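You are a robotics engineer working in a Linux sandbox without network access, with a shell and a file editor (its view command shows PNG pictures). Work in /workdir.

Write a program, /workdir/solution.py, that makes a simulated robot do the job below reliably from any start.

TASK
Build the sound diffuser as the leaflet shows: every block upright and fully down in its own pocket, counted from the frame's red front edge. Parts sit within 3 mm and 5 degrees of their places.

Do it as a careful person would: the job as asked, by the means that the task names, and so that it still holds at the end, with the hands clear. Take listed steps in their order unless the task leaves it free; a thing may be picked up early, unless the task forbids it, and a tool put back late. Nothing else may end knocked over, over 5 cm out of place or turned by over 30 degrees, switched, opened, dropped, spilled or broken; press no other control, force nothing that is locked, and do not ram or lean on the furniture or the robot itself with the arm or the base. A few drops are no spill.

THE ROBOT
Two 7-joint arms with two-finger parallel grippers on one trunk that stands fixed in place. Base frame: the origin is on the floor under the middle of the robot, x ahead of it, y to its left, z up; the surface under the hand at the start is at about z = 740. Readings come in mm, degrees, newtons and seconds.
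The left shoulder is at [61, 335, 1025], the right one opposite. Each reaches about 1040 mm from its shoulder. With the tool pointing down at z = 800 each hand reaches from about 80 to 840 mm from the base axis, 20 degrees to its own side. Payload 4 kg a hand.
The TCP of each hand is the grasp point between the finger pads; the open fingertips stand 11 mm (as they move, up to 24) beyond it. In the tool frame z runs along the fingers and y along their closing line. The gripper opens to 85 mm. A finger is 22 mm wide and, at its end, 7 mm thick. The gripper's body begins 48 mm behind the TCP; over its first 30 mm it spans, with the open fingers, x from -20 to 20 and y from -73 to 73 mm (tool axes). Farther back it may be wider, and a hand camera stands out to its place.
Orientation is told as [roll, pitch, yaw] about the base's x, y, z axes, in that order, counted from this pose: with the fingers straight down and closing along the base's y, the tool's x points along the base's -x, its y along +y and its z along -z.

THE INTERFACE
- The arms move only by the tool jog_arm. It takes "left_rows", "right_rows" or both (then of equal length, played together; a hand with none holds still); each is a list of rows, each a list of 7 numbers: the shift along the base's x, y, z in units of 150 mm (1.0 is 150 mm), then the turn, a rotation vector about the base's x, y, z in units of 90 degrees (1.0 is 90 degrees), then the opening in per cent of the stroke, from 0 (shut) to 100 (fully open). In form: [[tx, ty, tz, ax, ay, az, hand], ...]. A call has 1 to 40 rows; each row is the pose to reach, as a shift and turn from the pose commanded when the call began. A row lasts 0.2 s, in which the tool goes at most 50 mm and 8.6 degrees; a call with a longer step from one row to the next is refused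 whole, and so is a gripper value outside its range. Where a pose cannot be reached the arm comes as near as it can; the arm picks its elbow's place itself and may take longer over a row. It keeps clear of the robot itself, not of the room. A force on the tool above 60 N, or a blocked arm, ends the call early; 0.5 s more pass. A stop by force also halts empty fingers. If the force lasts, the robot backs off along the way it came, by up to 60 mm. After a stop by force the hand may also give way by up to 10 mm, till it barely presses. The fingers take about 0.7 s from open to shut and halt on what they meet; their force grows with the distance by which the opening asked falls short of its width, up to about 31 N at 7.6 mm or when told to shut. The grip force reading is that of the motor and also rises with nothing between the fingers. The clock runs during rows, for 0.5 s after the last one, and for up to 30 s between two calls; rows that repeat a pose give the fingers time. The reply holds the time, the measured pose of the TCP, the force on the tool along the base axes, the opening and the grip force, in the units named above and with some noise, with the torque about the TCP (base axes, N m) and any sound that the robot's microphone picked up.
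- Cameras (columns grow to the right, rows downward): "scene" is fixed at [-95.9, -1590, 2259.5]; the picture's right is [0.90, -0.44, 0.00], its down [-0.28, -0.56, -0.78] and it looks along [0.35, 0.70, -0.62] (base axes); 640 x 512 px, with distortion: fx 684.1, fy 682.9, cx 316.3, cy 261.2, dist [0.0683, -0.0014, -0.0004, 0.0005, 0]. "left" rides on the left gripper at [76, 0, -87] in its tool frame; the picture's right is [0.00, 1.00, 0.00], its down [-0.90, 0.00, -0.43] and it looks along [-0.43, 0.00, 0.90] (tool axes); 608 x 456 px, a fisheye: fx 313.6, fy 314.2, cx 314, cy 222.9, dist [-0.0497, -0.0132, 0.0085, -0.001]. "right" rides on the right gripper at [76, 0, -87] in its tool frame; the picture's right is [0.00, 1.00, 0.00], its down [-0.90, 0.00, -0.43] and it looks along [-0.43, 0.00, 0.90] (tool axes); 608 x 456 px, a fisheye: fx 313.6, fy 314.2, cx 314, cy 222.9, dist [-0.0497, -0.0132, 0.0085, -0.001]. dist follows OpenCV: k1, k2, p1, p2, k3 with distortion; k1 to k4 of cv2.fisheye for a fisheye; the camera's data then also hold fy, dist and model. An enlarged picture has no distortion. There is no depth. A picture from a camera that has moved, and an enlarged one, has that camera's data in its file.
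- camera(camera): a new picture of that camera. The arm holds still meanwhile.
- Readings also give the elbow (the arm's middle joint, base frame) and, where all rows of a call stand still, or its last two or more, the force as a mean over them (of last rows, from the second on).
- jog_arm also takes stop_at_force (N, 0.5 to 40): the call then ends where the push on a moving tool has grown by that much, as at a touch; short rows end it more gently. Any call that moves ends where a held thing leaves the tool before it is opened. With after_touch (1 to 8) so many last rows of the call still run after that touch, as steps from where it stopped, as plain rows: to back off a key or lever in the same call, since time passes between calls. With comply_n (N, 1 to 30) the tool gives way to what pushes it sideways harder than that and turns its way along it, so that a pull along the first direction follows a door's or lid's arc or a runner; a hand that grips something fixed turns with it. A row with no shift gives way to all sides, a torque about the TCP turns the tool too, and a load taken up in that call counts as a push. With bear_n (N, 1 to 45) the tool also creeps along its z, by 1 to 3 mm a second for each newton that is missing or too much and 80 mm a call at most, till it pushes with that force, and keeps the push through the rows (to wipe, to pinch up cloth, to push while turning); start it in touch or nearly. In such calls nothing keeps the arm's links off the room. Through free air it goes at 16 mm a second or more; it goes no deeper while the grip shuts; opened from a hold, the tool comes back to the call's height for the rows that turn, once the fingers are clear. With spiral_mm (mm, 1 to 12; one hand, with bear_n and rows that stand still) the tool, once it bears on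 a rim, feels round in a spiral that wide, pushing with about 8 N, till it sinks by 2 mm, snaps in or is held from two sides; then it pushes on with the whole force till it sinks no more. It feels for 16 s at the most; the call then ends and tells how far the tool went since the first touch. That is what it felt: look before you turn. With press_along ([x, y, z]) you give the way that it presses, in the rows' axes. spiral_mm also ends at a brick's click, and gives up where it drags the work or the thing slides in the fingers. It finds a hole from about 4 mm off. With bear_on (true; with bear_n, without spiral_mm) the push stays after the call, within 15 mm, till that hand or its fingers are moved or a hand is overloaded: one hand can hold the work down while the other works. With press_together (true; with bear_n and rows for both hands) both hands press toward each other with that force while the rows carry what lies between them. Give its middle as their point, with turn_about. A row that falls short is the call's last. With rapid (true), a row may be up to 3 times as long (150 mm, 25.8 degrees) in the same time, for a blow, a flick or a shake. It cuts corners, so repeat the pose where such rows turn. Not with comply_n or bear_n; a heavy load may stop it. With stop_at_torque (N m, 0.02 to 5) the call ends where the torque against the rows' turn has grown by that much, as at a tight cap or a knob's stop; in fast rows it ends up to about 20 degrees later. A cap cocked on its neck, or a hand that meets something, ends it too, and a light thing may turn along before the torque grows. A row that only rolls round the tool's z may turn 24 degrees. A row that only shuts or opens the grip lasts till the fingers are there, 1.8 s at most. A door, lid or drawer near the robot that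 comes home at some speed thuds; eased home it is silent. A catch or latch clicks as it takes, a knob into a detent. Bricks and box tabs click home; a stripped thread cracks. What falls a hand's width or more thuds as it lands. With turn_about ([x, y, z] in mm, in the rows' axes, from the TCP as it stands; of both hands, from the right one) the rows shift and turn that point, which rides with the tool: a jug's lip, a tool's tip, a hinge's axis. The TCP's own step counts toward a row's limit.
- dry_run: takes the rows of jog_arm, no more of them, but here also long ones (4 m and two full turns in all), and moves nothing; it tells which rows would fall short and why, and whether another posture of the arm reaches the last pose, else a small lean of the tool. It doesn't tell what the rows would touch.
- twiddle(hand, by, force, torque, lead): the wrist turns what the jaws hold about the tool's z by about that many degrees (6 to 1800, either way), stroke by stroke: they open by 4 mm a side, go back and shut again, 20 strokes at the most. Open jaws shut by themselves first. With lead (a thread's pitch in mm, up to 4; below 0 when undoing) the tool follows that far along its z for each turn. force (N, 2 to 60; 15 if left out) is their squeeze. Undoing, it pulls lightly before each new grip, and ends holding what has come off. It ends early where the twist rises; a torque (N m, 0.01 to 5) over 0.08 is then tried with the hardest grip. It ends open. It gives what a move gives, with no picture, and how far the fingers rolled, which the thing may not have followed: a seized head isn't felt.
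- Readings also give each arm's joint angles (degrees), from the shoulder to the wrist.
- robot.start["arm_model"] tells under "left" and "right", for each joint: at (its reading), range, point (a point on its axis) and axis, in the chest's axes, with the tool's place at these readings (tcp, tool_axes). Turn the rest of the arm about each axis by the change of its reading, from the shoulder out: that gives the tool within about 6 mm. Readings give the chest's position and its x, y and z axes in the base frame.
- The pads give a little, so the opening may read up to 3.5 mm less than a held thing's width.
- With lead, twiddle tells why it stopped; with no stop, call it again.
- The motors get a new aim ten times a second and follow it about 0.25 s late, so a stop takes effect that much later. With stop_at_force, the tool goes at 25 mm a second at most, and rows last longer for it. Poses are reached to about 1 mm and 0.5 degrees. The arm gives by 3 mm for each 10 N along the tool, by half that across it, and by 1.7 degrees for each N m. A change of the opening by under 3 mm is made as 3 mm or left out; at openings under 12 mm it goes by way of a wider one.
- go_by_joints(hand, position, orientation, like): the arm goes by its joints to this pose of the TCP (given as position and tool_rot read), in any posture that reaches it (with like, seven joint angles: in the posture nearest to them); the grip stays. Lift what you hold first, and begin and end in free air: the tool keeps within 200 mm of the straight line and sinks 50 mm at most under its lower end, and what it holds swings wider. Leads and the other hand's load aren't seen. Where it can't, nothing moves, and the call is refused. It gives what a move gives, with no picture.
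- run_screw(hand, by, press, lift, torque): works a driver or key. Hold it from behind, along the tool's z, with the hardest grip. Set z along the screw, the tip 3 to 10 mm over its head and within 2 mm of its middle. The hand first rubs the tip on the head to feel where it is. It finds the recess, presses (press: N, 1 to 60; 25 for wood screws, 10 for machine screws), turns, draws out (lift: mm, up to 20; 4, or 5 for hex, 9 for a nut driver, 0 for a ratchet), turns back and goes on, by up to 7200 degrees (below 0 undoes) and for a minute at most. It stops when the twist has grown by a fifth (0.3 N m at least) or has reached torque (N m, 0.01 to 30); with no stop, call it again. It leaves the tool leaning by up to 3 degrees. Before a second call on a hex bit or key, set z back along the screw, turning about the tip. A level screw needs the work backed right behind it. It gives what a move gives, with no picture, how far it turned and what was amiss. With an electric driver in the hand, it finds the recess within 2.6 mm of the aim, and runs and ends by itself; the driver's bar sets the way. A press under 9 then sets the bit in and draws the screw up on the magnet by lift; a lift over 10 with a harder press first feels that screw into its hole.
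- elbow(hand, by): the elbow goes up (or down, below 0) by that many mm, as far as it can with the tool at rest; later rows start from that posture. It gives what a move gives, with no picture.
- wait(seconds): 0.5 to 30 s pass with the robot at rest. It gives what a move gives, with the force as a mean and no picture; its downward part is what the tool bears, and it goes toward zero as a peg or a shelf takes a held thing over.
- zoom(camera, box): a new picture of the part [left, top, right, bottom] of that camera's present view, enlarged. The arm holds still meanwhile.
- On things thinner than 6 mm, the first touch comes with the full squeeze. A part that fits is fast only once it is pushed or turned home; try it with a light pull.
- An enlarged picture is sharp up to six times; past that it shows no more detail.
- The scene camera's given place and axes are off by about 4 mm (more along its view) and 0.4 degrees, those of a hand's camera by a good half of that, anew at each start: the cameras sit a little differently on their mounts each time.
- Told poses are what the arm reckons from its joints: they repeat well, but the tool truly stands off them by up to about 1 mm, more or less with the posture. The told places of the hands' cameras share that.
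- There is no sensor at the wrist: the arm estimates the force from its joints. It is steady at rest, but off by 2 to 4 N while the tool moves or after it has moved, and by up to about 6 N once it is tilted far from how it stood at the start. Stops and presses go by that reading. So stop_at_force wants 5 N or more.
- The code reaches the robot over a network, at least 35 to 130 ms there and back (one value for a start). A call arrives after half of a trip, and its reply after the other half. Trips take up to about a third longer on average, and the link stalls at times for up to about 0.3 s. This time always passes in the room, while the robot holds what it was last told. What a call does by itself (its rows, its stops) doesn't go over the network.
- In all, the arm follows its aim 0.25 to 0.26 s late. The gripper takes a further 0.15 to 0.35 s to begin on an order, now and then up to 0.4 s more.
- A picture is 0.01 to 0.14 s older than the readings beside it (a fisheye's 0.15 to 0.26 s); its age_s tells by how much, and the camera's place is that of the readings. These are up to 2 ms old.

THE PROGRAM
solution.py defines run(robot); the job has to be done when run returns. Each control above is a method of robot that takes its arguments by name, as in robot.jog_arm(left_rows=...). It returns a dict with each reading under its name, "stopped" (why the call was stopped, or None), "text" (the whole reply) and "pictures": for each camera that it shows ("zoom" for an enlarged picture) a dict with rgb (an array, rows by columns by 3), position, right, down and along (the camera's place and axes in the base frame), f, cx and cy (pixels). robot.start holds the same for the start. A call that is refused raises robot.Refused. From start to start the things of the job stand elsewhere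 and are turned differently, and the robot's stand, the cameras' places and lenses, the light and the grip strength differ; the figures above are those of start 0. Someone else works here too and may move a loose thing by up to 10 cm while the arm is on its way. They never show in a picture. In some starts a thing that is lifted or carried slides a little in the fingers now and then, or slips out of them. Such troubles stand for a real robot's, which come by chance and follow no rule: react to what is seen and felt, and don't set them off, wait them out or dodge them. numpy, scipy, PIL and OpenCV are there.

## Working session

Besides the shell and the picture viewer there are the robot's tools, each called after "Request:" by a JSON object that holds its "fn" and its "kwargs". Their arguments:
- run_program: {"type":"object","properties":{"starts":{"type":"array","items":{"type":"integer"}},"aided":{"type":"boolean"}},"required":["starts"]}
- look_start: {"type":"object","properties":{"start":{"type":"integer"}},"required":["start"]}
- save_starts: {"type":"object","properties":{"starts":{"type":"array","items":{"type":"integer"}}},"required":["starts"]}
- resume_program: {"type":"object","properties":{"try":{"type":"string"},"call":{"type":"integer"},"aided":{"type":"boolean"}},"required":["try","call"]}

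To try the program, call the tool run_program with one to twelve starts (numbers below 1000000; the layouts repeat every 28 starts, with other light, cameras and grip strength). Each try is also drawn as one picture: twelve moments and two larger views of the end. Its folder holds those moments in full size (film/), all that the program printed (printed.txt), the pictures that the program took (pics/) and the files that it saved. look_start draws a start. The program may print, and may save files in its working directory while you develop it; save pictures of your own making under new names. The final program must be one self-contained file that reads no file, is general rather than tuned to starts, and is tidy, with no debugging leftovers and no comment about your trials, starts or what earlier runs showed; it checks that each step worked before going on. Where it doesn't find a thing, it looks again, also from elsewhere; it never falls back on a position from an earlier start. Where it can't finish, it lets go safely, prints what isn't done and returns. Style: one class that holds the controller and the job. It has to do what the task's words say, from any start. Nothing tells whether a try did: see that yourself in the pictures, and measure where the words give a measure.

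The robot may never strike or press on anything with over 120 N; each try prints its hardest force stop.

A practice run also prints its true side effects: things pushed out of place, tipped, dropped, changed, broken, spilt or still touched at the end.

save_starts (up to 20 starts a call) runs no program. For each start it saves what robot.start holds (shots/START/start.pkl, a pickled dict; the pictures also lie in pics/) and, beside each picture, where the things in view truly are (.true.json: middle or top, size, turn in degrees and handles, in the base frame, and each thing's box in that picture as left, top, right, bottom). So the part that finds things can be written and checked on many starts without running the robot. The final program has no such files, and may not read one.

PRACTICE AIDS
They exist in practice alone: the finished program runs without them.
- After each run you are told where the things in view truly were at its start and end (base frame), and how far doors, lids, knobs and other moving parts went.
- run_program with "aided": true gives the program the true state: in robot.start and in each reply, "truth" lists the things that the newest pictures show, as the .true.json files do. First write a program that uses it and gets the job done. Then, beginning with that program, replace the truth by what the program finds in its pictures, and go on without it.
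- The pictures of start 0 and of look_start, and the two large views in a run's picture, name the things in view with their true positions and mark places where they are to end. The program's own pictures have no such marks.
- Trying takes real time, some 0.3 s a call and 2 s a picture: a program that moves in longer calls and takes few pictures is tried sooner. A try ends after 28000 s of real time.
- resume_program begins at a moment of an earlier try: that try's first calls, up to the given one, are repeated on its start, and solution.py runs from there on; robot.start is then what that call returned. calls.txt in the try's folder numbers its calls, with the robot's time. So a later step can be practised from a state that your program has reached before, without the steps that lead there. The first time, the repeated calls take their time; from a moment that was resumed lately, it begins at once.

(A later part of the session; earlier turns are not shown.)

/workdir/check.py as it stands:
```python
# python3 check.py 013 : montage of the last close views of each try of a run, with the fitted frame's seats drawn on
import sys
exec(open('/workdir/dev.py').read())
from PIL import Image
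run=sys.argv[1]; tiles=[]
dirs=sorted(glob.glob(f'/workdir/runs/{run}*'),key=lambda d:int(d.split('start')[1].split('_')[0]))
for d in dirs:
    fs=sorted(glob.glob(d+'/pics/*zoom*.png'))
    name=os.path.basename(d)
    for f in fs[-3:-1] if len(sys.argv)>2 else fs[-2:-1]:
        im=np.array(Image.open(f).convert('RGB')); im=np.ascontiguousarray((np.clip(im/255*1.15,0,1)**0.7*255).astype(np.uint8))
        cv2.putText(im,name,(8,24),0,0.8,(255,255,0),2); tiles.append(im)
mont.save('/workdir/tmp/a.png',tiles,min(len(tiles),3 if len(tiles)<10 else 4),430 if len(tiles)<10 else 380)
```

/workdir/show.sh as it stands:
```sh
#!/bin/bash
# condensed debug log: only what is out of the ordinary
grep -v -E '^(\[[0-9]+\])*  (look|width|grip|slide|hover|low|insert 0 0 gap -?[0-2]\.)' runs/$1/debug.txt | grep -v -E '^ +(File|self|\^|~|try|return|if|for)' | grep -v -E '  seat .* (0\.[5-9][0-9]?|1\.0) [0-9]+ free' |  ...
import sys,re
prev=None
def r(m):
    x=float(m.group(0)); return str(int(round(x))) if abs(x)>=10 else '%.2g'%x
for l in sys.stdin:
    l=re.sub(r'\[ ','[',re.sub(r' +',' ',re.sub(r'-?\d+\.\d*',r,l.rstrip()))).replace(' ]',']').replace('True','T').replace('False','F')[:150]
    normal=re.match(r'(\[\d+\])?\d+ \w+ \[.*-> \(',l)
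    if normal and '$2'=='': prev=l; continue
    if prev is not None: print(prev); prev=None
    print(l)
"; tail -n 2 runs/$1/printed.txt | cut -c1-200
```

Request:
{"fn": "run_program", "kwargs": {"starts": [117,121,225,203,92,199,202,255,149,226,292,209], "aided": true}}

```text
start 117: the program ran to its end; ended at 819 s after 553 calls; force stops 0; side effects: none; picture: runs/023_start117/film.png
truly, at the start (base frame, mm): diffuser frame middle [728.0, 5.0, 755.0], turned -179.0 degrees; cream diffuser block middle [578.0, 288.0, 757.0], turned 86.0 degrees; cream diffuser block middle [559.0, -401.0, 757.0], turned -100.0 degrees; cream diffuser block middle [617.0, 524.0, 757.0], turned -69.0 degrees; cream diffuser block middle [527.0, -228.0, 757.0], turned -75.0 degrees; orange diffuser block middle [611.0, -281.0, 768.0], turned -59.0 degrees; orange diffuser block middle [540.0, -66.0, 768.0], turned -104.0 degrees; cream diffuser block middle [582.0, 349.0, 757.0], turned -79.0 degrees; orange diffuser block middle [551.0, 212.0, 768.0], turned -64.0 degrees; orange diffuser block middle [610.0, -152.0, 768.0], turned -103.0 degrees; teal diffuser block middle [758.0, 271.0, 779.0], turned -96.0 degrees; teal diffuser block middle [676.0, 160.0, 779.0], turned -89.0 degrees; orange diffuser block middle [543.0, -135.0, 768.0], turned -120.0 degrees; teal diffuser block middle [667.0, 318.0, 779.0], turned -105.0 degrees; teal diffuser block middle [773.0, -302.0, 779.0], turned -112.0 degrees; teal diffuser block middle [704.0, -304.0, 779.0], turned -15.0 degrees
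truly, at the end (base frame, mm): diffuser frame middle [728.0, 5.0, 755.0], turned -179.0 degrees; cream diffuser block middle [775.0, -23.0, 775.0], turned 1.0 degrees; cream diffuser block middle [636.0, 19.0, 775.0], turned -89.0 degrees; cream diffuser block middle [819.0, 24.0, 775.0], turned -88.0 degrees; cream diffuser block middle [730.0, -70.0, 775.0], turned -89.0 degrees; orange diffuser block middle [638.0, -74.0, 786.0], turned -89.0 degrees; orange diffuser block middle [773.0, 68.0, 786.0], turned -89.0 degrees; cream diffuser block middle [680.0, 66.0, 775.0], turned -89.0 degrees; orange diffuser block middle [822.0, -69.0, 786.0], turned -89.0 degrees; orange diffuser block middle [683.0, -26.0, 786.0], turned -89.0 degrees; teal diffuser block middle [820.0, -23.0, 797.0], turned -89.0 degrees; teal diffuser block middle [635.0, 64.0, 797.0], turned -89.0 degrees; orange diffuser block middle [728.0, 21.0, 786.0], turned -89.0 degrees; teal diffuser block middle [727.0, 68.0, 797.0], turned -89.0 degrees; teal diffuser block middle [773.0, 23.0, 797.0], turned -178.0 degrees; teal diffuser block middle [683.0, -72.0, 797.0], turned 2.0 degrees
All blocks are seated.
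clock 818.5 real 912

start 121: the program ran to its end; ended at 899 s after 586 calls; force stops 0; side effects: none; picture: runs/023_start121/film.png
truly, at the start (base frame, mm): diffuser frame middle [648.0, 43.0, 755.0], turned -89.0 degrees; cream diffuser block middle [504.0, 313.0, 757.0], turned -89.0 degrees; cream diffuser block middle [511.0, -360.0, 757.0], turned -93.0 degrees; cream diffuser block middle [600.0, 496.0, 757.0], turned 64.0 degrees; cream diffuser block middle [590.0, -231.0, 757.0], turned -77.0 degrees; orange diffuser block middle [521.0, -246.0, 768.0], turned 34.0 degrees; orange diffuser block middle [591.0, -127.0, 768.0], turned -101.0 degrees; cream diffuser block middle [552.0, 401.0, 757.0], turned -81.0 degrees; orange diffuser block middle [524.0, 231.0, 768.0], turned -96.0 degrees; orange diffuser block middle [691.0, -140.0, 768.0], turned -59.0 degrees; teal diffuser block middle [675.0, 319.0, 779.0], turned -92.0 degrees; teal diffuser block middle [656.0, 230.0, 779.0], turned -89.0 degrees; orange diffuser block middle [710.0, -244.0, 768.0], turned -101.0 degrees; teal diffuser block middle [680.0, 392.0, 779.0], turned -67.0 degrees; teal diffuser block middle [765.0, -389.0, 779.0], turned -56.0 degrees; teal diffuser block middle [693.0, -326.0, 779.0], turned -79.0 degrees
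truly, at the end (base frame, mm): diffuser frame middle [648.0, 43.0, 755.0], turned -89.0 degrees; cream diffuser block middle [677.0, 88.0, 775.0], turned -89.0 degrees; cream diffuser block middle [587.0, -4.0, 775.0], turned -89.0 degrees; cream diffuser block middle [631.0, 135.0, 775.0], turned 90.0 degrees; cream diffuser block middle [632.0, -49.0, 775.0], turned -89.0 degrees; orange diffuser block middle [723.0, 135.0, 786.0], turned 91.0 degrees; orange diffuser block middle [632.0, 42.0, 786.0], turned -90.0 degrees; cream diffuser block middle [723.0, 43.0, 775.0], turned -90.0 degrees; orange diffuser block middle [585.0, 88.0, 786.0], turned -89.0 degrees; orange diffuser block middle [725.0, -48.0, 786.0], turned -90.0 degrees; teal diffuser block middle [631.0, 88.0, 797.0], turned -89.0 degrees; teal diffuser block middle [677.0, 135.0, 797.0], turned -90.0 degrees; orange diffuser block middle [678.0, -3.0, 786.0], turned -90.0 degrees; teal diffuser block middle [586.0, 42.0, 797.0], turned -90.0 degrees; teal diffuser block middle [724.0, -2.0, 797.0], turned -89.0 degrees; teal diffuser block middle [587.0, -51.0, 797.0], turned -90.0 degrees
All blocks are seated.
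clock 898.5 real 965

start 225: the program ran to its end; ended at 760 s after 524 calls; force stops 0; side effects: none; picture: runs/023_start225/film.png
truly, at the start (base frame, mm): diffuser frame middle [725.0, -142.0, 755.0], turned 167.0 degrees; cream diffuser block middle [566.0, 114.0, 757.0], turned -127.0 degrees; cream diffuser block middle [515.0, -582.0, 757.0], turned 78.0 degrees; cream diffuser block middle [488.0, 235.0, 757.0], turned -167.0 degrees; cream diffuser block middle [618.0, -429.0, 757.0], turned -84.0 degrees; orange diffuser block middle [533.0, -430.0, 768.0], turned -70.0 degrees; orange diffuser block middle [489.0, -248.0, 768.0], turned -119.0 degrees; cream diffuser block middle [457.0, 53.0, 757.0], turned -114.0 degrees; orange diffuser block middle [506.0, -11.0, 768.0], turned -86.0 degrees; orange diffuser block middle [608.0, -326.0, 768.0], turned -94.0 degrees; teal diffuser block middle [717.0, 109.0, 779.0], turned -91.0 degrees; teal diffuser block middle [657.0, 36.0, 779.0], turned -95.0 degrees; orange diffuser block middle [691.0, -353.0, 768.0], turned -75.0 degrees; teal diffuser block middle [673.0, 179.0, 779.0], turned -96.0 degrees; teal diffuser block middle [733.0, -564.0, 779.0], turned -93.0 degrees; teal diffuser block middle [748.0, -455.0, 779.0], turned -128.0 degrees
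truly, at the end (base frame, mm): diffuser frame middle [725.0, -142.0, 755.0], turned 167.0 degrees; cream diffuser block middle [818.0, -147.0, 775.0], turned 168.0 degrees; cream diffuser block middle [708.0, -216.0, 775.0], turned 77.0 degrees; cream diffuser block middle [693.0, -72.0, 775.0], turned 168.0 degrees; cream diffuser block middle [763.0, -182.0, 775.0], turned -103.0 degrees; orange diffuser block middle [619.0, -196.0, 786.0], turned -103.0 degrees; orange diffuser block middle [728.0, -127.0, 786.0], turned -103.0 degrees; cream diffuser block middle [639.0, -107.0, 775.0], turned -102.0 degrees; orange diffuser block middle [673.0, -161.0, 786.0], turned -102.0 degrees; orange diffuser block middle [783.0, -92.0, 786.0], turned -102.0 degrees; teal diffuser block middle [648.0, -61.0, 797.0], turned -102.0 degrees; teal diffuser block middle [773.0, -136.0, 797.0], turned -102.0 degrees; orange diffuser block middle [798.0, -236.0, 786.0], turned -102.0 degrees; teal diffuser block middle [738.0, -81.0, 797.0], turned -102.0 degrees; teal diffuser block middle [808.0, -192.0, 797.0], turned -103.0 degrees; teal diffuser block middle [663.0, -207.0, 797.0], turned -103.0 degrees
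All blocks are seated.
clock 759.7 real 853

start 203: the program ran to its end; ended at 763 s after 523 calls; force stops 0; side effects: none; picture: runs/023_start203/film.png
truly, at the start (base frame, mm): diffuser frame middle [616.0, -56.0, 755.0], turned -80.0 degrees; cream diffuser block middle [485.0, 211.0, 757.0], turned -106.0 degrees; cream diffuser block middle [456.0, -460.0, 757.0], turned -89.0 degrees; cream diffuser block middle [466.0, 309.0, 757.0], turned -72.0 degrees; cream diffuser block middle [409.0, -268.0, 757.0], turned -169.0 degrees; orange diffuser block middle [600.0, -393.0, 768.0], turned -113.0 degrees; orange diffuser block middle [435.0, -134.0, 768.0], turned -99.0 degrees; cream diffuser block middle [551.0, 323.0, 757.0], turned -82.0 degrees; orange diffuser block middle [429.0, 24.0, 768.0], turned -84.0 degrees; orange diffuser block middle [635.0, -246.0, 768.0], turned -80.0 degrees; teal diffuser block middle [620.0, 214.0, 779.0], turned -99.0 degrees; teal diffuser block middle [628.0, 124.0, 779.0], turned -73.0 degrees; orange diffuser block middle [697.0, -321.0, 768.0], turned -109.0 degrees; teal diffuser block middle [627.0, 297.0, 779.0], turned -110.0 degrees; teal diffuser block middle [610.0, -458.0, 779.0], turned -85.0 degrees; teal diffuser block middle [673.0, -410.0, 779.0], turned -99.0 degrees
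truly, at the end (base frame, mm): diffuser frame middle [616.0, -56.0, 755.0], turned -80.0 degrees; cream diffuser block middle [564.0, -112.0, 775.0], turned -170.0 degrees; cream diffuser block middle [691.0, -42.0, 775.0], turned -80.0 degrees; cream diffuser block middle [583.0, 31.0, 775.0], turned -79.0 degrees; cream diffuser block middle [617.0, -150.0, 775.0], turned -169.0 degrees; orange diffuser block middle [708.0, -133.0, 786.0], turned -80.0 degrees; orange diffuser block middle [655.0, -96.0, 786.0], turned -80.0 degrees; cream diffuser block middle [637.0, -5.0, 775.0], turned -80.0 degrees; orange diffuser block middle [547.0, -23.0, 786.0], turned -80.0 degrees; orange diffuser block middle [601.0, -60.0, 786.0], turned -80.0 degrees; teal diffuser block middle [555.0, -67.0, 797.0], turned -170.0 degrees; teal diffuser block middle [572.0, -158.0, 797.0], turned -80.0 degrees; orange diffuser block middle [674.0, 47.0, 786.0], turned -80.0 degrees; teal diffuser block middle [629.0, 39.0, 797.0], turned -79.0 degrees; teal diffuser block middle [700.0, -88.0, 797.0], turned -80.0 degrees; teal diffuser block middle [592.0, -15.0, 797.0], turned -79.0 degrees
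All blocks are seated.
clock 763.4 real 851

start 92: the program ran to its end; ended at 1007 s after 662 calls; force stops 0; side effects: none; picture: runs/023_start92/film.png
truly, at the start (base frame, mm): diffuser frame middle [668.0, -99.0, 755.0], turned -84.0 degrees; cream diffuser block middle [525.0, 138.0, 757.0], turned -68.0 degrees; cream diffuser block middle [577.0, -552.0, 757.0], turned 156.0 degrees; cream diffuser block middle [655.0, 325.0, 757.0], turned -89.0 degrees; cream diffuser block middle [555.0, -395.0, 757.0], turned -105.0 degrees; orange diffuser block middle [489.0, -305.0, 768.0], turned -125.0 degrees; orange diffuser block middle [607.0, -291.0, 768.0], turned -89.0 degrees; cream diffuser block middle [630.0, 254.0, 757.0], turned -83.0 degrees; orange diffuser block middle [500.0, 59.0, 768.0], turned -105.0 degrees; orange diffuser block middle [679.0, -305.0, 768.0], turned -88.0 degrees; teal diffuser block middle [682.0, 164.0, 779.0], turned -158.0 degrees; teal diffuser block middle [672.0, 88.0, 779.0], turned -99.0 degrees; orange diffuser block middle [666.0, -384.0, 768.0], turned -95.0 degrees; teal diffuser block middle [702.0, 245.0, 779.0], turned -106.0 degrees; teal diffuser block middle [816.0, -535.0, 779.0], turned 55.0 degrees; teal diffuser block middle [729.0, -474.0, 779.0], turned -70.0 degrees
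truly, at the end (base frame, mm): diffuser frame middle [668.0, -99.0, 755.0], turned -84.0 degrees; cream diffuser block middle [611.0, -152.0, 775.0], turned -84.0 degrees; cream diffuser block middle [743.0, -92.0, 775.0], turned -174.0 degrees; cream diffuser block middle [693.0, -50.0, 775.0], turned -84.0 degrees; cream diffuser block middle [662.0, -193.0, 775.0], turned -84.0 degrees; orange diffuser block middle [601.0, -61.0, 786.0], turned -84.0 degrees; orange diffuser block middle [754.0, -183.0, 786.0], turned -84.0 degrees; cream diffuser block middle [642.0, -9.0, 775.0], turned -84.0 degrees; orange diffuser block middle [703.0, -142.0, 786.0], turned -174.0 degrees; orange diffuser block middle [652.0, -101.0, 786.0], turned -84.0 degrees; teal diffuser block middle [617.0, -198.0, 797.0], turned -174.0 degrees; teal diffuser block middle [648.0, -56.0, 797.0], turned -84.0 degrees; orange diffuser block middle [734.0, 1.0, 786.0], turned -84.0 degrees; teal diffuser block middle [688.0, -5.0, 797.0], turned -84.0 degrees; teal diffuser block middle [749.0, -137.0, 797.0], turned 5.0 degrees; teal diffuser block middle [606.0, -106.0, 797.0], turned -174.0 degrees
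All blocks are seated.
clock 1006.5 real 1093

start 199: the program ran to its end; ended at 912 s after 609 calls; force stops 0; side effects: none; picture: runs/023_start199/film.png
truly, at the start (base frame, mm): diffuser frame middle [499.0, -156.0, 755.0], turned 3.0 degrees; cream diffuser block middle [386.0, 1.0, 757.0], turned -128.0 degrees; cream diffuser block middle [518.0, -526.0, 757.0], turned -85.0 degrees; cream diffuser block middle [381.0, 218.0, 757.0], turned -100.0 degrees; cream diffuser block middle [539.0, -407.0, 757.0], turned -78.0 degrees; orange diffuser block middle [362.0, -411.0, 768.0], turned -132.0 degrees; orange diffuser block middle [488.0, -339.0, 768.0], turned -84.0 degrees; cream diffuser block middle [519.0, 124.0, 757.0], turned 79.0 degrees; orange diffuser block middle [459.0, 2.0, 768.0], turned -79.0 degrees; orange diffuser block middle [613.0, -338.0, 768.0], turned -4.0 degrees; teal diffuser block middle [675.0, 124.0, 779.0], turned -105.0 degrees; teal diffuser block middle [560.0, 54.0, 779.0], turned -55.0 degrees; orange diffuser block middle [547.0, -330.0, 768.0], turned -90.0 degrees; teal diffuser block middle [591.0, 201.0, 779.0], turned -71.0 degrees; teal diffuser block middle [590.0, -572.0, 779.0], turned -110.0 degrees; teal diffuser block middle [620.0, -476.0, 779.0], turned -108.0 degrees
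truly, at the end (base frame, mm): diffuser frame middle [499.0, -156.0, 755.0], turned 3.0 degrees; cream diffuser block middle [547.0, -216.0, 775.0], turned -178.0 degrees; cream diffuser block middle [591.0, -168.0, 775.0], turned -88.0 degrees; cream diffuser block middle [495.0, -80.0, 775.0], turned -177.0 degrees; cream diffuser block middle [451.0, -129.0, 775.0], turned 3.0 degrees; orange diffuser block middle [403.0, -84.0, 786.0], turned -177.0 degrees; orange diffuser block middle [544.0, -124.0, 786.0], turned -88.0 degrees; cream diffuser block middle [407.0, -177.0, 775.0], turned 3.0 degrees; orange diffuser block middle [500.0, -172.0, 786.0], turned -88.0 degrees; orange diffuser block middle [456.0, -221.0, 786.0], turned 2.0 degrees; teal diffuser block middle [453.0, -175.0, 797.0], turned -87.0 degrees; teal diffuser block middle [541.0, -78.0, 797.0], turned -87.0 degrees; orange diffuser block middle [588.0, -77.0, 786.0], turned -88.0 degrees; teal diffuser block middle [405.0, -130.0, 797.0], turned -177.0 degrees; teal diffuser block middle [501.0, -219.0, 797.0], turned -88.0 degrees; teal diffuser block middle [593.0, -214.0, 797.0], turned -87.0 degrees
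All blocks are seated.
clock 912.3 real 1014

start 202: the program ran to its end; ended at 838 s after 550 calls; force stops 0; side effects: none; picture: runs/023_start202/film.png
truly, at the start (base frame, mm): diffuser frame middle [699.0, -107.0, 755.0], turned -77.0 degrees; cream diffuser block middle [551.0, 134.0, 757.0], turned -111.0 degrees; cream diffuser block middle [532.0, -537.0, 757.0], turned -88.0 degrees; cream diffuser block middle [503.0, 237.0, 757.0], turned -147.0 degrees; cream diffuser block middle [569.0, -332.0, 757.0], turned -100.0 degrees; orange diffuser block middle [478.0, -430.0, 768.0], turned -115.0 degrees; orange diffuser block middle [506.0, -230.0, 768.0], turned -91.0 degrees; cream diffuser block middle [584.0, 285.0, 757.0], turned -108.0 degrees; orange diffuser block middle [498.0, -36.0, 768.0], turned -105.0 degrees; orange diffuser block middle [688.0, -294.0, 768.0], turned -86.0 degrees; teal diffuser block middle [752.0, 186.0, 779.0], turned -74.0 degrees; teal diffuser block middle [659.0, 107.0, 779.0], turned -93.0 degrees; orange diffuser block middle [663.0, -406.0, 768.0], turned -169.0 degrees; teal diffuser block middle [684.0, 211.0, 779.0], turned -98.0 degrees; teal diffuser block middle [665.0, -501.0, 779.0], turned -118.0 degrees; teal diffuser block middle [751.0, -465.0, 779.0], turned -58.0 degrees
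truly, at the end (base frame, mm): diffuser frame middle [699.0, -107.0, 755.0], turned -77.0 degrees; cream diffuser block middle [650.0, -167.0, 775.0], turned -167.0 degrees; cream diffuser block middle [718.0, -56.0, 775.0], turned -77.0 degrees; cream diffuser block middle [773.0, -90.0, 775.0], turned -167.0 degrees; cream diffuser block middle [704.0, -201.0, 775.0], turned -77.0 degrees; orange diffuser block middle [628.0, -77.0, 786.0], turned -77.0 degrees; orange diffuser block middle [684.0, -112.0, 786.0], turned -77.0 degrees; cream diffuser block middle [663.0, -21.0, 775.0], turned -77.0 degrees; orange diffuser block middle [739.0, -146.0, 786.0], turned -167.0 degrees; orange diffuser block middle [794.0, -180.0, 786.0], turned -77.0 degrees; teal diffuser block middle [639.0, -121.0, 797.0], turned -167.0 degrees; teal diffuser block middle [660.0, -211.0, 797.0], turned -77.0 degrees; orange diffuser block middle [753.0, -1.0, 786.0], turned -167.0 degrees; teal diffuser block middle [707.0, -12.0, 797.0], turned -77.0 degrees; teal diffuser block middle [673.0, -67.0, 797.0], turned -77.0 degrees; teal diffuser block middle [784.0, -135.0, 797.0], turned 13.0 degrees
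All blocks are seated.
clock 838.4 real 962

start 255: the program ran to its end; ended at 919 s after 598 calls; force stops 0; side effects: none; picture: runs/023_start255/film.png
truly, at the start (base frame, mm): diffuser frame middle [499.0, -156.0, 755.0], turned 3.0 degrees; cream diffuser block middle [386.0, 1.0, 757.0], turned -128.0 degrees; cream diffuser block middle [518.0, -526.0, 757.0], turned -85.0 degrees; cream diffuser block middle [381.0, 218.0, 757.0], turned -100.0 degrees; cream diffuser block middle [539.0, -407.0, 757.0], turned -78.0 degrees; orange diffuser block middle [362.0, -411.0, 768.0], turned -132.0 degrees; orange diffuser block middle [488.0, -339.0, 768.0], turned -84.0 degrees; cream diffuser block middle [519.0, 124.0, 757.0], turned 79.0 degrees; orange diffuser block middle [459.0, 2.0, 768.0], turned -79.0 degrees; orange diffuser block middle [613.0, -338.0, 768.0], turned -4.0 degrees; teal diffuser block middle [675.0, 124.0, 779.0], turned -105.0 degrees; teal diffuser block middle [560.0, 54.0, 779.0], turned -55.0 degrees; orange diffuser block middle [547.0, -330.0, 768.0], turned -90.0 degrees; teal diffuser block middle [591.0, 201.0, 779.0], turned -71.0 degrees; teal diffuser block middle [590.0, -572.0, 779.0], turned -110.0 degrees; teal diffuser block middle [620.0, -476.0, 779.0], turned -108.0 degrees
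truly, at the end (base frame, mm): diffuser frame middle [499.0, -156.0, 755.0], turned 3.0 degrees; cream diffuser block middle [591.0, -168.0, 775.0], turned -177.0 degrees; cream diffuser block middle [547.0, -216.0, 775.0], turned -87.0 degrees; cream diffuser block middle [495.0, -81.0, 775.0], turned -177.0 degrees; cream diffuser block middle [452.0, -129.0, 775.0], turned -88.0 degrees; orange diffuser block middle [403.0, -84.0, 786.0], turned -88.0 degrees; orange diffuser block middle [499.0, -173.0, 786.0], turned -87.0 degrees; cream diffuser block middle [408.0, -177.0, 775.0], turned 3.0 degrees; orange diffuser block middle [587.0, -77.0, 786.0], turned -87.0 degrees; orange diffuser block middle [543.0, -125.0, 786.0], turned 2.0 degrees; teal diffuser block middle [405.0, -131.0, 797.0], turned -177.0 degrees; teal diffuser block middle [594.0, -214.0, 797.0], turned -87.0 degrees; orange diffuser block middle [455.0, -221.0, 786.0], turned -88.0 degrees; teal diffuser block middle [454.0, -174.0, 797.0], turned -177.0 degrees; teal diffuser block middle [541.0, -78.0, 797.0], turned -177.0 degrees; teal diffuser block middle [501.0, -218.0, 797.0], turned -88.0 degrees
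All blocks are seated.
clock 918.9 real 1008

start 149: the program ran to its end; ended at 779 s after 501 calls; force stops 0; side effects: none; picture: runs/023_start149/film.png
truly, at the start (base frame, mm): diffuser frame middle [648.0, 43.0, 755.0], turned -89.0 degrees; cream diffuser block middle [504.0, 313.0, 757.0], turned -89.0 degrees; cream diffuser block middle [511.0, -360.0, 757.0], turned -93.0 degrees; cream diffuser block middle [599.0, 497.0, 757.0], turned 64.0 degrees; cream diffuser block middle [590.0, -231.0, 757.0], turned -77.0 degrees; orange diffuser block middle [521.0, -246.0, 768.0], turned 34.0 degrees; orange diffuser block middle [591.0, -127.0, 768.0], turned -101.0 degrees; cream diffuser block middle [552.0, 402.0, 757.0], turned -81.0 degrees; orange diffuser block middle [524.0, 231.0, 768.0], turned -96.0 degrees; orange diffuser block middle [691.0, -140.0, 768.0], turned -59.0 degrees; teal diffuser block middle [675.0, 319.0, 779.0], turned -92.0 degrees; teal diffuser block middle [656.0, 230.0, 779.0], turned -89.0 degrees; orange diffuser block middle [710.0, -244.0, 768.0], turned -101.0 degrees; teal diffuser block middle [680.0, 392.0, 779.0], turned -67.0 degrees; teal diffuser block middle [765.0, -389.0, 779.0], turned -56.0 degrees; teal diffuser block middle [693.0, -326.0, 779.0], turned -79.0 degrees
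truly, at the end (base frame, mm): diffuser frame middle [648.0, 43.0, 755.0], turned -89.0 degrees; cream diffuser block middle [677.0, 90.0, 775.0], turned -90.0 degrees; cream diffuser block middle [586.0, -4.0, 775.0], turned -89.0 degrees; cream diffuser block middle [630.0, 135.0, 775.0], turned 90.0 degrees; cream diffuser block middle [633.0, -49.0, 775.0], turned -89.0 degrees; orange diffuser block middle [723.0, 136.0, 786.0], turned 91.0 degrees; orange diffuser block middle [632.0, 43.0, 786.0], turned -90.0 degrees; cream diffuser block middle [724.0, 44.0, 775.0], turned -90.0 degrees; orange diffuser block middle [586.0, 89.0, 786.0], turned -89.0 degrees; orange diffuser block middle [725.0, -48.0, 786.0], turned -89.0 degrees; teal diffuser block middle [631.0, 89.0, 797.0], turned -89.0 degrees; teal diffuser block middle [676.0, 135.0, 797.0], turned -89.0 degrees; orange diffuser block middle [678.0, -3.0, 786.0], turned -89.0 degrees; teal diffuser block middle [585.0, 42.0, 797.0], turned -90.0 degrees; teal diffuser block middle [725.0, -3.0, 797.0], turned -90.0 degrees; teal diffuser block middle [587.0, -50.0, 797.0], turned -89.0 degrees
All blocks are seated.
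clock 778.5 real 853

start 226: the program ran to its end; ended at 864 s after 590 calls; force stops 0; side effects: none; picture: runs/023_start226/film.png
truly, at the start (base frame, mm): diffuser frame middle [537.0, 33.0, 755.0], turned -94.0 degrees; cream diffuser block middle [415.0, 209.0, 757.0], turned -76.0 degrees; cream diffuser block middle [432.0, -389.0, 757.0], turned 135.0 degrees; cream diffuser block middle [585.0, 479.0, 757.0], turned -105.0 degrees; cream diffuser block middle [498.0, -251.0, 757.0], turned -83.0 degrees; orange diffuser block middle [403.0, -230.0, 768.0], turned -124.0 degrees; orange diffuser block middle [498.0, -155.0, 768.0], turned -94.0 degrees; cream diffuser block middle [500.0, 338.0, 757.0], turned -104.0 degrees; orange diffuser block middle [480.0, 204.0, 768.0], turned -4.0 degrees; orange diffuser block middle [589.0, -150.0, 768.0], turned -79.0 degrees; teal diffuser block middle [627.0, 330.0, 779.0], turned 175.0 degrees; teal diffuser block middle [594.0, 224.0, 779.0], turned -92.0 degrees; orange diffuser block middle [568.0, -231.0, 768.0], turned -103.0 degrees; teal diffuser block middle [608.0, 396.0, 779.0], turned -92.0 degrees; teal diffuser block middle [693.0, -367.0, 779.0], turned -88.0 degrees; teal diffuser block middle [596.0, -293.0, 779.0], turned -88.0 degrees
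truly, at the end (base frame, mm): diffuser frame middle [537.0, 33.0, 755.0], turned -94.0 degrees; cream diffuser block middle [570.0, 77.0, 775.0], turned -94.0 degrees; cream diffuser block middle [471.0, -9.0, 775.0], turned 176.0 degrees; cream diffuser block middle [612.0, 28.0, 775.0], turned 86.0 degrees; cream diffuser block middle [515.0, -58.0, 775.0], turned -94.0 degrees; orange diffuser block middle [619.0, 120.0, 786.0], turned -94.0 degrees; orange diffuser block middle [607.0, -63.0, 786.0], turned -94.0 degrees; cream diffuser block middle [527.0, 127.0, 775.0], turned -94.0 degrees; orange diffuser block middle [478.0, 84.0, 786.0], turned -4.0 degrees; orange diffuser block middle [563.0, -15.0, 786.0], turned -94.0 degrees; teal diffuser block middle [573.0, 123.0, 797.0], turned 177.0 degrees; teal diffuser block middle [475.0, 37.0, 797.0], turned -94.0 degrees; orange diffuser block middle [520.0, 34.0, 786.0], turned -94.0 degrees; teal diffuser block middle [524.0, 81.0, 797.0], turned -94.0 degrees; teal diffuser block middle [469.0, -54.0, 797.0], turned -94.0 degrees; teal diffuser block middle [610.0, -17.0, 797.0], turned -94.0 degrees
All blocks are seated.
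clock 864.0 real 966

start 292: the program ran to its end; ended at 860 s after 557 calls; force stops 0; side effects: none; picture: runs/023_start292/film.png
truly, at the start (base frame, mm): diffuser frame middle [687.0, -167.0, 755.0], turned -91.0 degrees; cream diffuser block middle [601.0, 45.0, 757.0], turned 5.0 degrees; cream diffuser block middle [704.0, -611.0, 757.0], turned -81.0 degrees; cream diffuser block middle [468.0, 117.0, 757.0], turned -68.0 degrees; cream diffuser block middle [580.0, -435.0, 757.0], turned -121.0 degrees; orange diffuser block middle [487.0, -489.0, 768.0], turned -62.0 degrees; orange diffuser block middle [536.0, -255.0, 768.0], turned -117.0 degrees; cream diffuser block middle [569.0, 169.0, 757.0], turned -138.0 degrees; orange diffuser block middle [499.0, -30.0, 768.0], turned -77.0 degrees; orange diffuser block middle [643.0, -328.0, 768.0], turned 86.0 degrees; teal diffuser block middle [667.0, 119.0, 779.0], turned -99.0 degrees; teal diffuser block middle [662.0, -5.0, 779.0], turned -95.0 degrees; orange diffuser block middle [711.0, -437.0, 768.0], turned -86.0 degrees; teal diffuser block middle [657.0, 185.0, 779.0], turned -98.0 degrees; teal diffuser block middle [792.0, -520.0, 779.0], turned -116.0 degrees; teal diffuser block middle [708.0, -513.0, 779.0], turned 120.0 degrees
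truly, at the end (base frame, mm): diffuser frame middle [687.0, -167.0, 755.0], turned -91.0 degrees; cream diffuser block middle [625.0, -213.0, 775.0], turned -1.0 degrees; cream diffuser block middle [763.0, -168.0, 775.0], turned -91.0 degrees; cream diffuser block middle [670.0, -260.0, 775.0], turned -91.0 degrees; cream diffuser block middle [717.0, -122.0, 775.0], turned -91.0 degrees; orange diffuser block middle [625.0, -121.0, 786.0], turned -1.0 degrees; orange diffuser block middle [671.0, -168.0, 786.0], turned -91.0 degrees; cream diffuser block middle [672.0, -76.0, 775.0], turned -91.0 degrees; orange diffuser block middle [763.0, -260.0, 786.0], turned -90.0 degrees; orange diffuser block middle [764.0, -76.0, 786.0], turned 89.0 degrees; teal diffuser block middle [672.0, -121.0, 797.0], turned -90.0 degrees; teal diffuser block middle [624.0, -259.0, 797.0], turned -91.0 degrees; orange diffuser block middle [716.0, -214.0, 786.0], turned -91.0 degrees; teal diffuser block middle [718.0, -76.0, 797.0], turned -90.0 degrees; teal diffuser block middle [763.0, -214.0, 797.0], turned -90.0 degrees; teal diffuser block middle [625.0, -167.0, 797.0], turned 89.0 degrees
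All blocks are seated.
clock 860.3 real 958

start 209: the program ran to its end; ended at 889 s after 599 calls; force stops 0; side effects: none; picture: runs/023_start209/film.png
truly, at the start (base frame, mm): diffuser frame middle [587.0, -65.0, 755.0], turned -84.0 degrees; cream diffuser block middle [418.0, 192.0, 757.0], turned -119.0 degrees; cream diffuser block middle [406.0, -368.0, 757.0], turned -87.0 degrees; cream diffuser block middle [412.0, 370.0, 757.0], turned 112.0 degrees; cream diffuser block middle [483.0, -325.0, 757.0], turned -86.0 degrees; orange diffuser block middle [367.0, -265.0, 768.0], turned -77.0 degrees; orange diffuser block middle [421.0, -155.0, 768.0], turned -87.0 degrees; cream diffuser block middle [480.0, 309.0, 757.0], turned 6.0 degrees; orange diffuser block middle [480.0, 135.0, 768.0], turned -91.0 degrees; orange diffuser block middle [559.0, -251.0, 768.0], turned -94.0 degrees; teal diffuser block middle [425.0, 71.0, 779.0], turned 110.0 degrees; teal diffuser block middle [565.0, 136.0, 779.0], turned -95.0 degrees; orange diffuser block middle [569.0, -313.0, 768.0], turned -85.0 degrees; teal diffuser block middle [636.0, 279.0, 779.0], turned -86.0 degrees; teal diffuser block middle [573.0, -456.0, 779.0], turned -114.0 degrees; teal diffuser block middle [619.0, -377.0, 779.0], turned -71.0 degrees
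truly, at the end (base frame, mm): diffuser frame middle [587.0, -65.0, 755.0], turned -84.0 degrees; cream diffuser block middle [561.0, 24.0, 775.0], turned -84.0 degrees; cream diffuser block middle [662.0, -57.0, 775.0], turned 6.0 degrees; cream diffuser block middle [530.0, -117.0, 775.0], turned 96.0 degrees; cream diffuser block middle [580.0, -158.0, 775.0], turned -84.0 degrees; orange diffuser block middle [653.0, 34.0, 786.0], turned 6.0 degrees; orange diffuser block middle [672.0, -148.0, 786.0], turned -84.0 degrees; cream diffuser block middle [612.0, -17.0, 775.0], turned 6.0 degrees; orange diffuser block middle [521.0, -26.0, 786.0], turned -84.0 degrees; orange diffuser block middle [621.0, -107.0, 786.0], turned -84.0 degrees; teal diffuser block middle [667.0, -102.0, 797.0], turned 6.0 degrees; teal diffuser block middle [567.0, -21.0, 797.0], turned -84.0 degrees; orange diffuser block middle [571.0, -66.0, 786.0], turned -84.0 degrees; teal diffuser block middle [607.0, 30.0, 797.0], turned -84.0 degrees; teal diffuser block middle [525.0, -71.0, 797.0], turned -84.0 degrees; teal diffuser block middle [535.0, -163.0, 797.0], turned -84.0 degrees
All blocks are seated.
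clock 889.2 real 966
```

```bash
cd /workdir; cp -r src src_v6; python3 check.py 023; for s in 92 199 202 255 226 292 209 121; do echo "== $s"; ./show.sh 023_start$s | grep -v -E '^(\[[0-9]+\])? fallen|All blocks|^clock|^missing| seat ' | cut -c1-100 | head -32; done
```

```text
== 92
83 cream [558 -396 757] -> (4, 1) right 18 0 -15 6 2.2
125 cream [579 -552 757] -> (2, 3) right 25 0 -25 6 2.4
451 teal [731 -474 779] -> (2, 0) right 18 0 19 6 2.9
DROPPED teal [727 -477 938] 29
[310]gone teal [818 -537 779] 0.06 189 0.59 0.41
found teal [802 -457 760] 90 0.98 T
found teal [842 -548 779] 0 0.93 T
544 teal [673 88 779] -> (1, 1) left 25 0 -10 6 2.9
571 teal [801 -457 760] -> None right 15 0 -21 None 7.5
 set down [480 -100 760] 90 -0.6 15 0
[393]607 teal [480 -100 760] -> None left 56 0 0 None 2.6
rehearse left hand would fall short: row 4, 5, 6, 7, 8, 9, 10 (row 4: joint 3, 5 at its end (1 is at
rehearse left hand would fall short: row 4, 5, 6, 7, 8, 9, 10 (row 4: joint 3, 5 at its end (1 is at
rehearse left hand would fall short: row 4, 5, 6, 7, 8, 9, 10 (row 4: joint 3, 5 at its end (1 is at
rehearse left hand would fall short: row 4, 5, 6, 7, 8, 9, 10 (row 4: joint 3, 5 at its end (1 is at
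rehearse left hand would fall short: row 4, 5, 6, 7, 8, 9, 10 (row 4: joint 3, 5 at its end (1 is at
rehearse left hand would fall short: row 4, 5, 6, 7, 8, 9, 10 (row 4: joint 3, 5 at its end (1 is at
rehearse left hand would fall short: row 4, 5, 6, 7, 8, 9, 10 (row 4: joint 3, 5 at its end (1 is at
rehearse left hand would fall short: row 4, 5, 6, 7, 8, 9, 10 (row 4: joint 3, 5 at its end (1 is at
rehearse left hand would fall short: row 4, 5, 6, 7, 8, 9, 10 (row 4: joint 3, 5 at its end (1 is at
rehearse left hand would fall short: row 4, 5, 6, 7, 8, 9, 10 (row 4: joint 3, 5 at its end (1 is at
rehearse left hand would fall short: row 4, 5, 6, 7, 8, 9, 10 (row 4: joint 3, 5 at its end (1 is at
rehearse left hand would fall short: row 4, 5, 6, 7, 8, 9, 10 (row 4: joint 3, 5 at its end (1 is at
rehearse left hand would fall short: row 3, 4, 5, 6, 7, 8, 9, 10 (row 3: joint 3, 5 at its end (1 is
rehearse left hand would fall short: row 3, 4, 5, 6, 7, 8, 9, 10 (row 3: joint 3, 5 at its end (1 is
rehearse left hand would fall short: row 3, 4, 5, 6, 7, 8, 9, 10 (row 3: joint 3, 5 at its end (1 is
rehearse left hand would fall short: row 3, 4, 5, 6, 7, 8, 9, 10 (row 3: joint 3, 5 at its end (1 is
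touch [561 100 772]
 set down [580 100 760] 90 -0.1 56 0
[442]664 teal [579 101 760] -> None left 56 0 0 None 1.9
 set down [530 100 779] 0 -0.47 -34 -90
[459]705 teal [531 100 779] -> (2, 0) right 18 0 1 6 2.7
== 199
135 cream [517 -525 757] -> (4, 1) right 18 0 6 2 2.5
196 cream [538 -407 757] -> (1, 2) right 8 0 12 2 3.5
DROPPED cream [536 -407 898] 28
found cream [539 -404 757] 0 0.75 T
220 cream [539 -404 757] -> (1, 2) right 8 0 -80 2 3.6
393 orange [546 -330 768] -> (4, 3) right 18 0 0 2 1.7
found orange [492 -300 768] 0 0.76 T
607 teal [674 125 779] -> (1, 1) left 8 0 -15 -87 3.2
not seated (1, 1)
found teal [452 -182 798] 15 0.69 F
650 teal [452 -182 798] -> None left 15 0 -87 None 1.7
touch [530 50 834]
 set down [530 50 779] 0 3.1 0 0
[449]gone teal [530 50 779] 0.3 47 0.95 0.05
found teal [512 52 779] 0 0.74 T
== 202
351 orange [500 -37 768] -> (3, 2) right 18 0 74 13 2
touch [734 -147 828]
 insert 0 0 gap 5.2 [-1.4, 0, 0.4]
455 teal [751 -466 779] -> (4, 0) right 25 0 32 13 2.3
DROPPED teal [620 -239 945] 0
found teal [688 -333 760] 90 0.95 T
556 teal [685 213 779] -> (0, 2) left 18 0 -9 13 4.3
588 teal [688 -333 760] -> None right -32 0 -87 None 4.3
touch [511 50 804]
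 set down [530 50 779] 0 3.2 58 0
790 brown [685 295 790] -> (0, 0) left 18 0 4 -77 2.2
== 255
[37]short right [491 -187 900] 1.8 2.6 [-22, 104, -141, 110, -90, -117, 175]
100 cream [387 0.4 757] -> (4, 1) right 18 0 52 2 2.2
[160]274 orange [361 -409 768] -> (0, 3) left 33 0 -43 -87 3.1
DROPPED orange [392 -102 921] 0
found orange [314 8.9 760] 90 0.87 T
404 orange [458 0.93 768] -> (4, 3) right 18 0 11 2 2
434 orange [314 8.9 760] -> None left -32 0 16 None 2.1
 set down [480 -400 768] 0 3.3 58 -90
515 teal [588 -572 779] -> (4, 0) right 18 0 -18 2 1.6
DROPPED teal [586 -570 915] 0.9
found teal [673 -561 760] 90 0.91 T
641 teal [591 200 779] -> (1, 1) left 18 0 17 -87 2.8
672 teal [674 -561 760] -> None right 56 0 27 None 2.6
touch [479 -362 798]
 set down [480 -350 779] 0 0.19 -34 -90
== 226
181 cream [584 480 757] -> (1, 2) left 18 0 -14 -4 2.6
DROPPED cream [535 178 899] 0
found cream [575 269 757] 0 0.91 T
248 cream [575 269 757] -> (2, 3) left 8 0 -79 -4 5.4
DROPPED cream [575 270 898] 29
found cream [550 272 760] 90 0.99 T
[184]283 cream [550 272 760] -> None left -31 12 70 None 5.6
 set down [480 300 760] 90 -2.9 -32 -90
[200]320 cream [480 300 760] -> None left -32 0 -89 None 2.5
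 set down [480 -400 757] 0 -0.95 58 -90
825 brown [692 411 790] -> (2, 2) left 18 0 7 -4 1.8
== 292
84 cream [570 168 757] -> (4, 1) right 18 0 42 -1 2.2
found cream [537 257 757] 0 0.98 T
235 cream [704 -612 757] -> (2, 3) right 25 0 8 -1 2.9
562 teal [668 119 779] -> (1, 1) left 33 0 -10 0 3.4
590 teal [791 -520 779] -> None right 15 -12 -28 None 4.3
touch [524 -0.4 832]
 set down [530 0 779] 0 2.5 15 0
[399]gone teal [530 0 779] 0.19 36 0.59 0.41
found teal [529 -14 779] 0 0.73 T
807 brown [728 243 790] -> (0, 0) left 25 0 -33 0 2.3
== 209
120 cream [481 308 757] -> (1, 2) left 18 0 6 6 2.6
touch [476 308 793]
found cream [490 359 757] 0 0.96 T
183 cream [419 192 757] -> (0, 1) left 8 0 -29 6 2.6
touch [560 25 802]
 insert 0 0 gap 3.6 [0.3, 0.7, 0.9]
[294]457 teal [426 70 779] -> (4, 0) right 18 0 19 6 1.9
DROPPED teal [421 70 926] 0
found teal [454 63 773] 65 0.86 F
[320]494 teal [454 63 773] -> None right -32 0 -31 None 3.1
 set down [480 150 779] 0 -2.4 33 0
569 teal [572 -455 779] -> (2, 0) right 18 0 -23 6 2.4
DROPPED teal [520 -253 942] 0
found teal [542 -329 779] 0 0.9 T
== 121
83 cream [591 -231 757] -> (4, 1) right 18 0 13 1 2.4
124 cream [512 -359 757] -> (3, 0) right 18 0 -3 1 2.5
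touch [582 -3.9 807]
 insert 0 0 gap 7.4 [-1.1, 1.9, 1.3]
205 cream [553 401 757] -> (2, 3) left 25 0 9 0 2.5
touch [719 44 810]
 insert 0 0 gap 12 [0.2, 2.1, 0.9]
touch [719 44 809]
 insert 0 0 gap 11 [1.1, 1.1, 1.4]
touch [721 43 811]
 insert 1.3 0 gap 13 [-0.1, 1.3, -0.1]
touch [719 44 802]
 insert -1.3 0 gap 3.7 [1.1, 1, 2.8]
touch [720 44 809]
 insert 0 1.3 gap 11 [-1.2, 1.7, -0.8]
touch [720 44 810]
 insert 0 -1.3 gap 8.8 [1.2, 3.3, 0.9]
 set down [480 0 757] 0 0.87 25 0
[177]missing []
342 cream [481 -0.42 757] -> (2, 3) left 18 0 0 0 3
474 orange [692 -140 768] -> (4, 3) right 25 0 30 0 1.9
DROPPED orange [720 -49 843] 23
found orange [725 -48 786] 1 0.78 F
 in its pocket (4, 3)
855 brown [877 -169 790] -> (4, 2) right 40 0 -11 0 3.8
```

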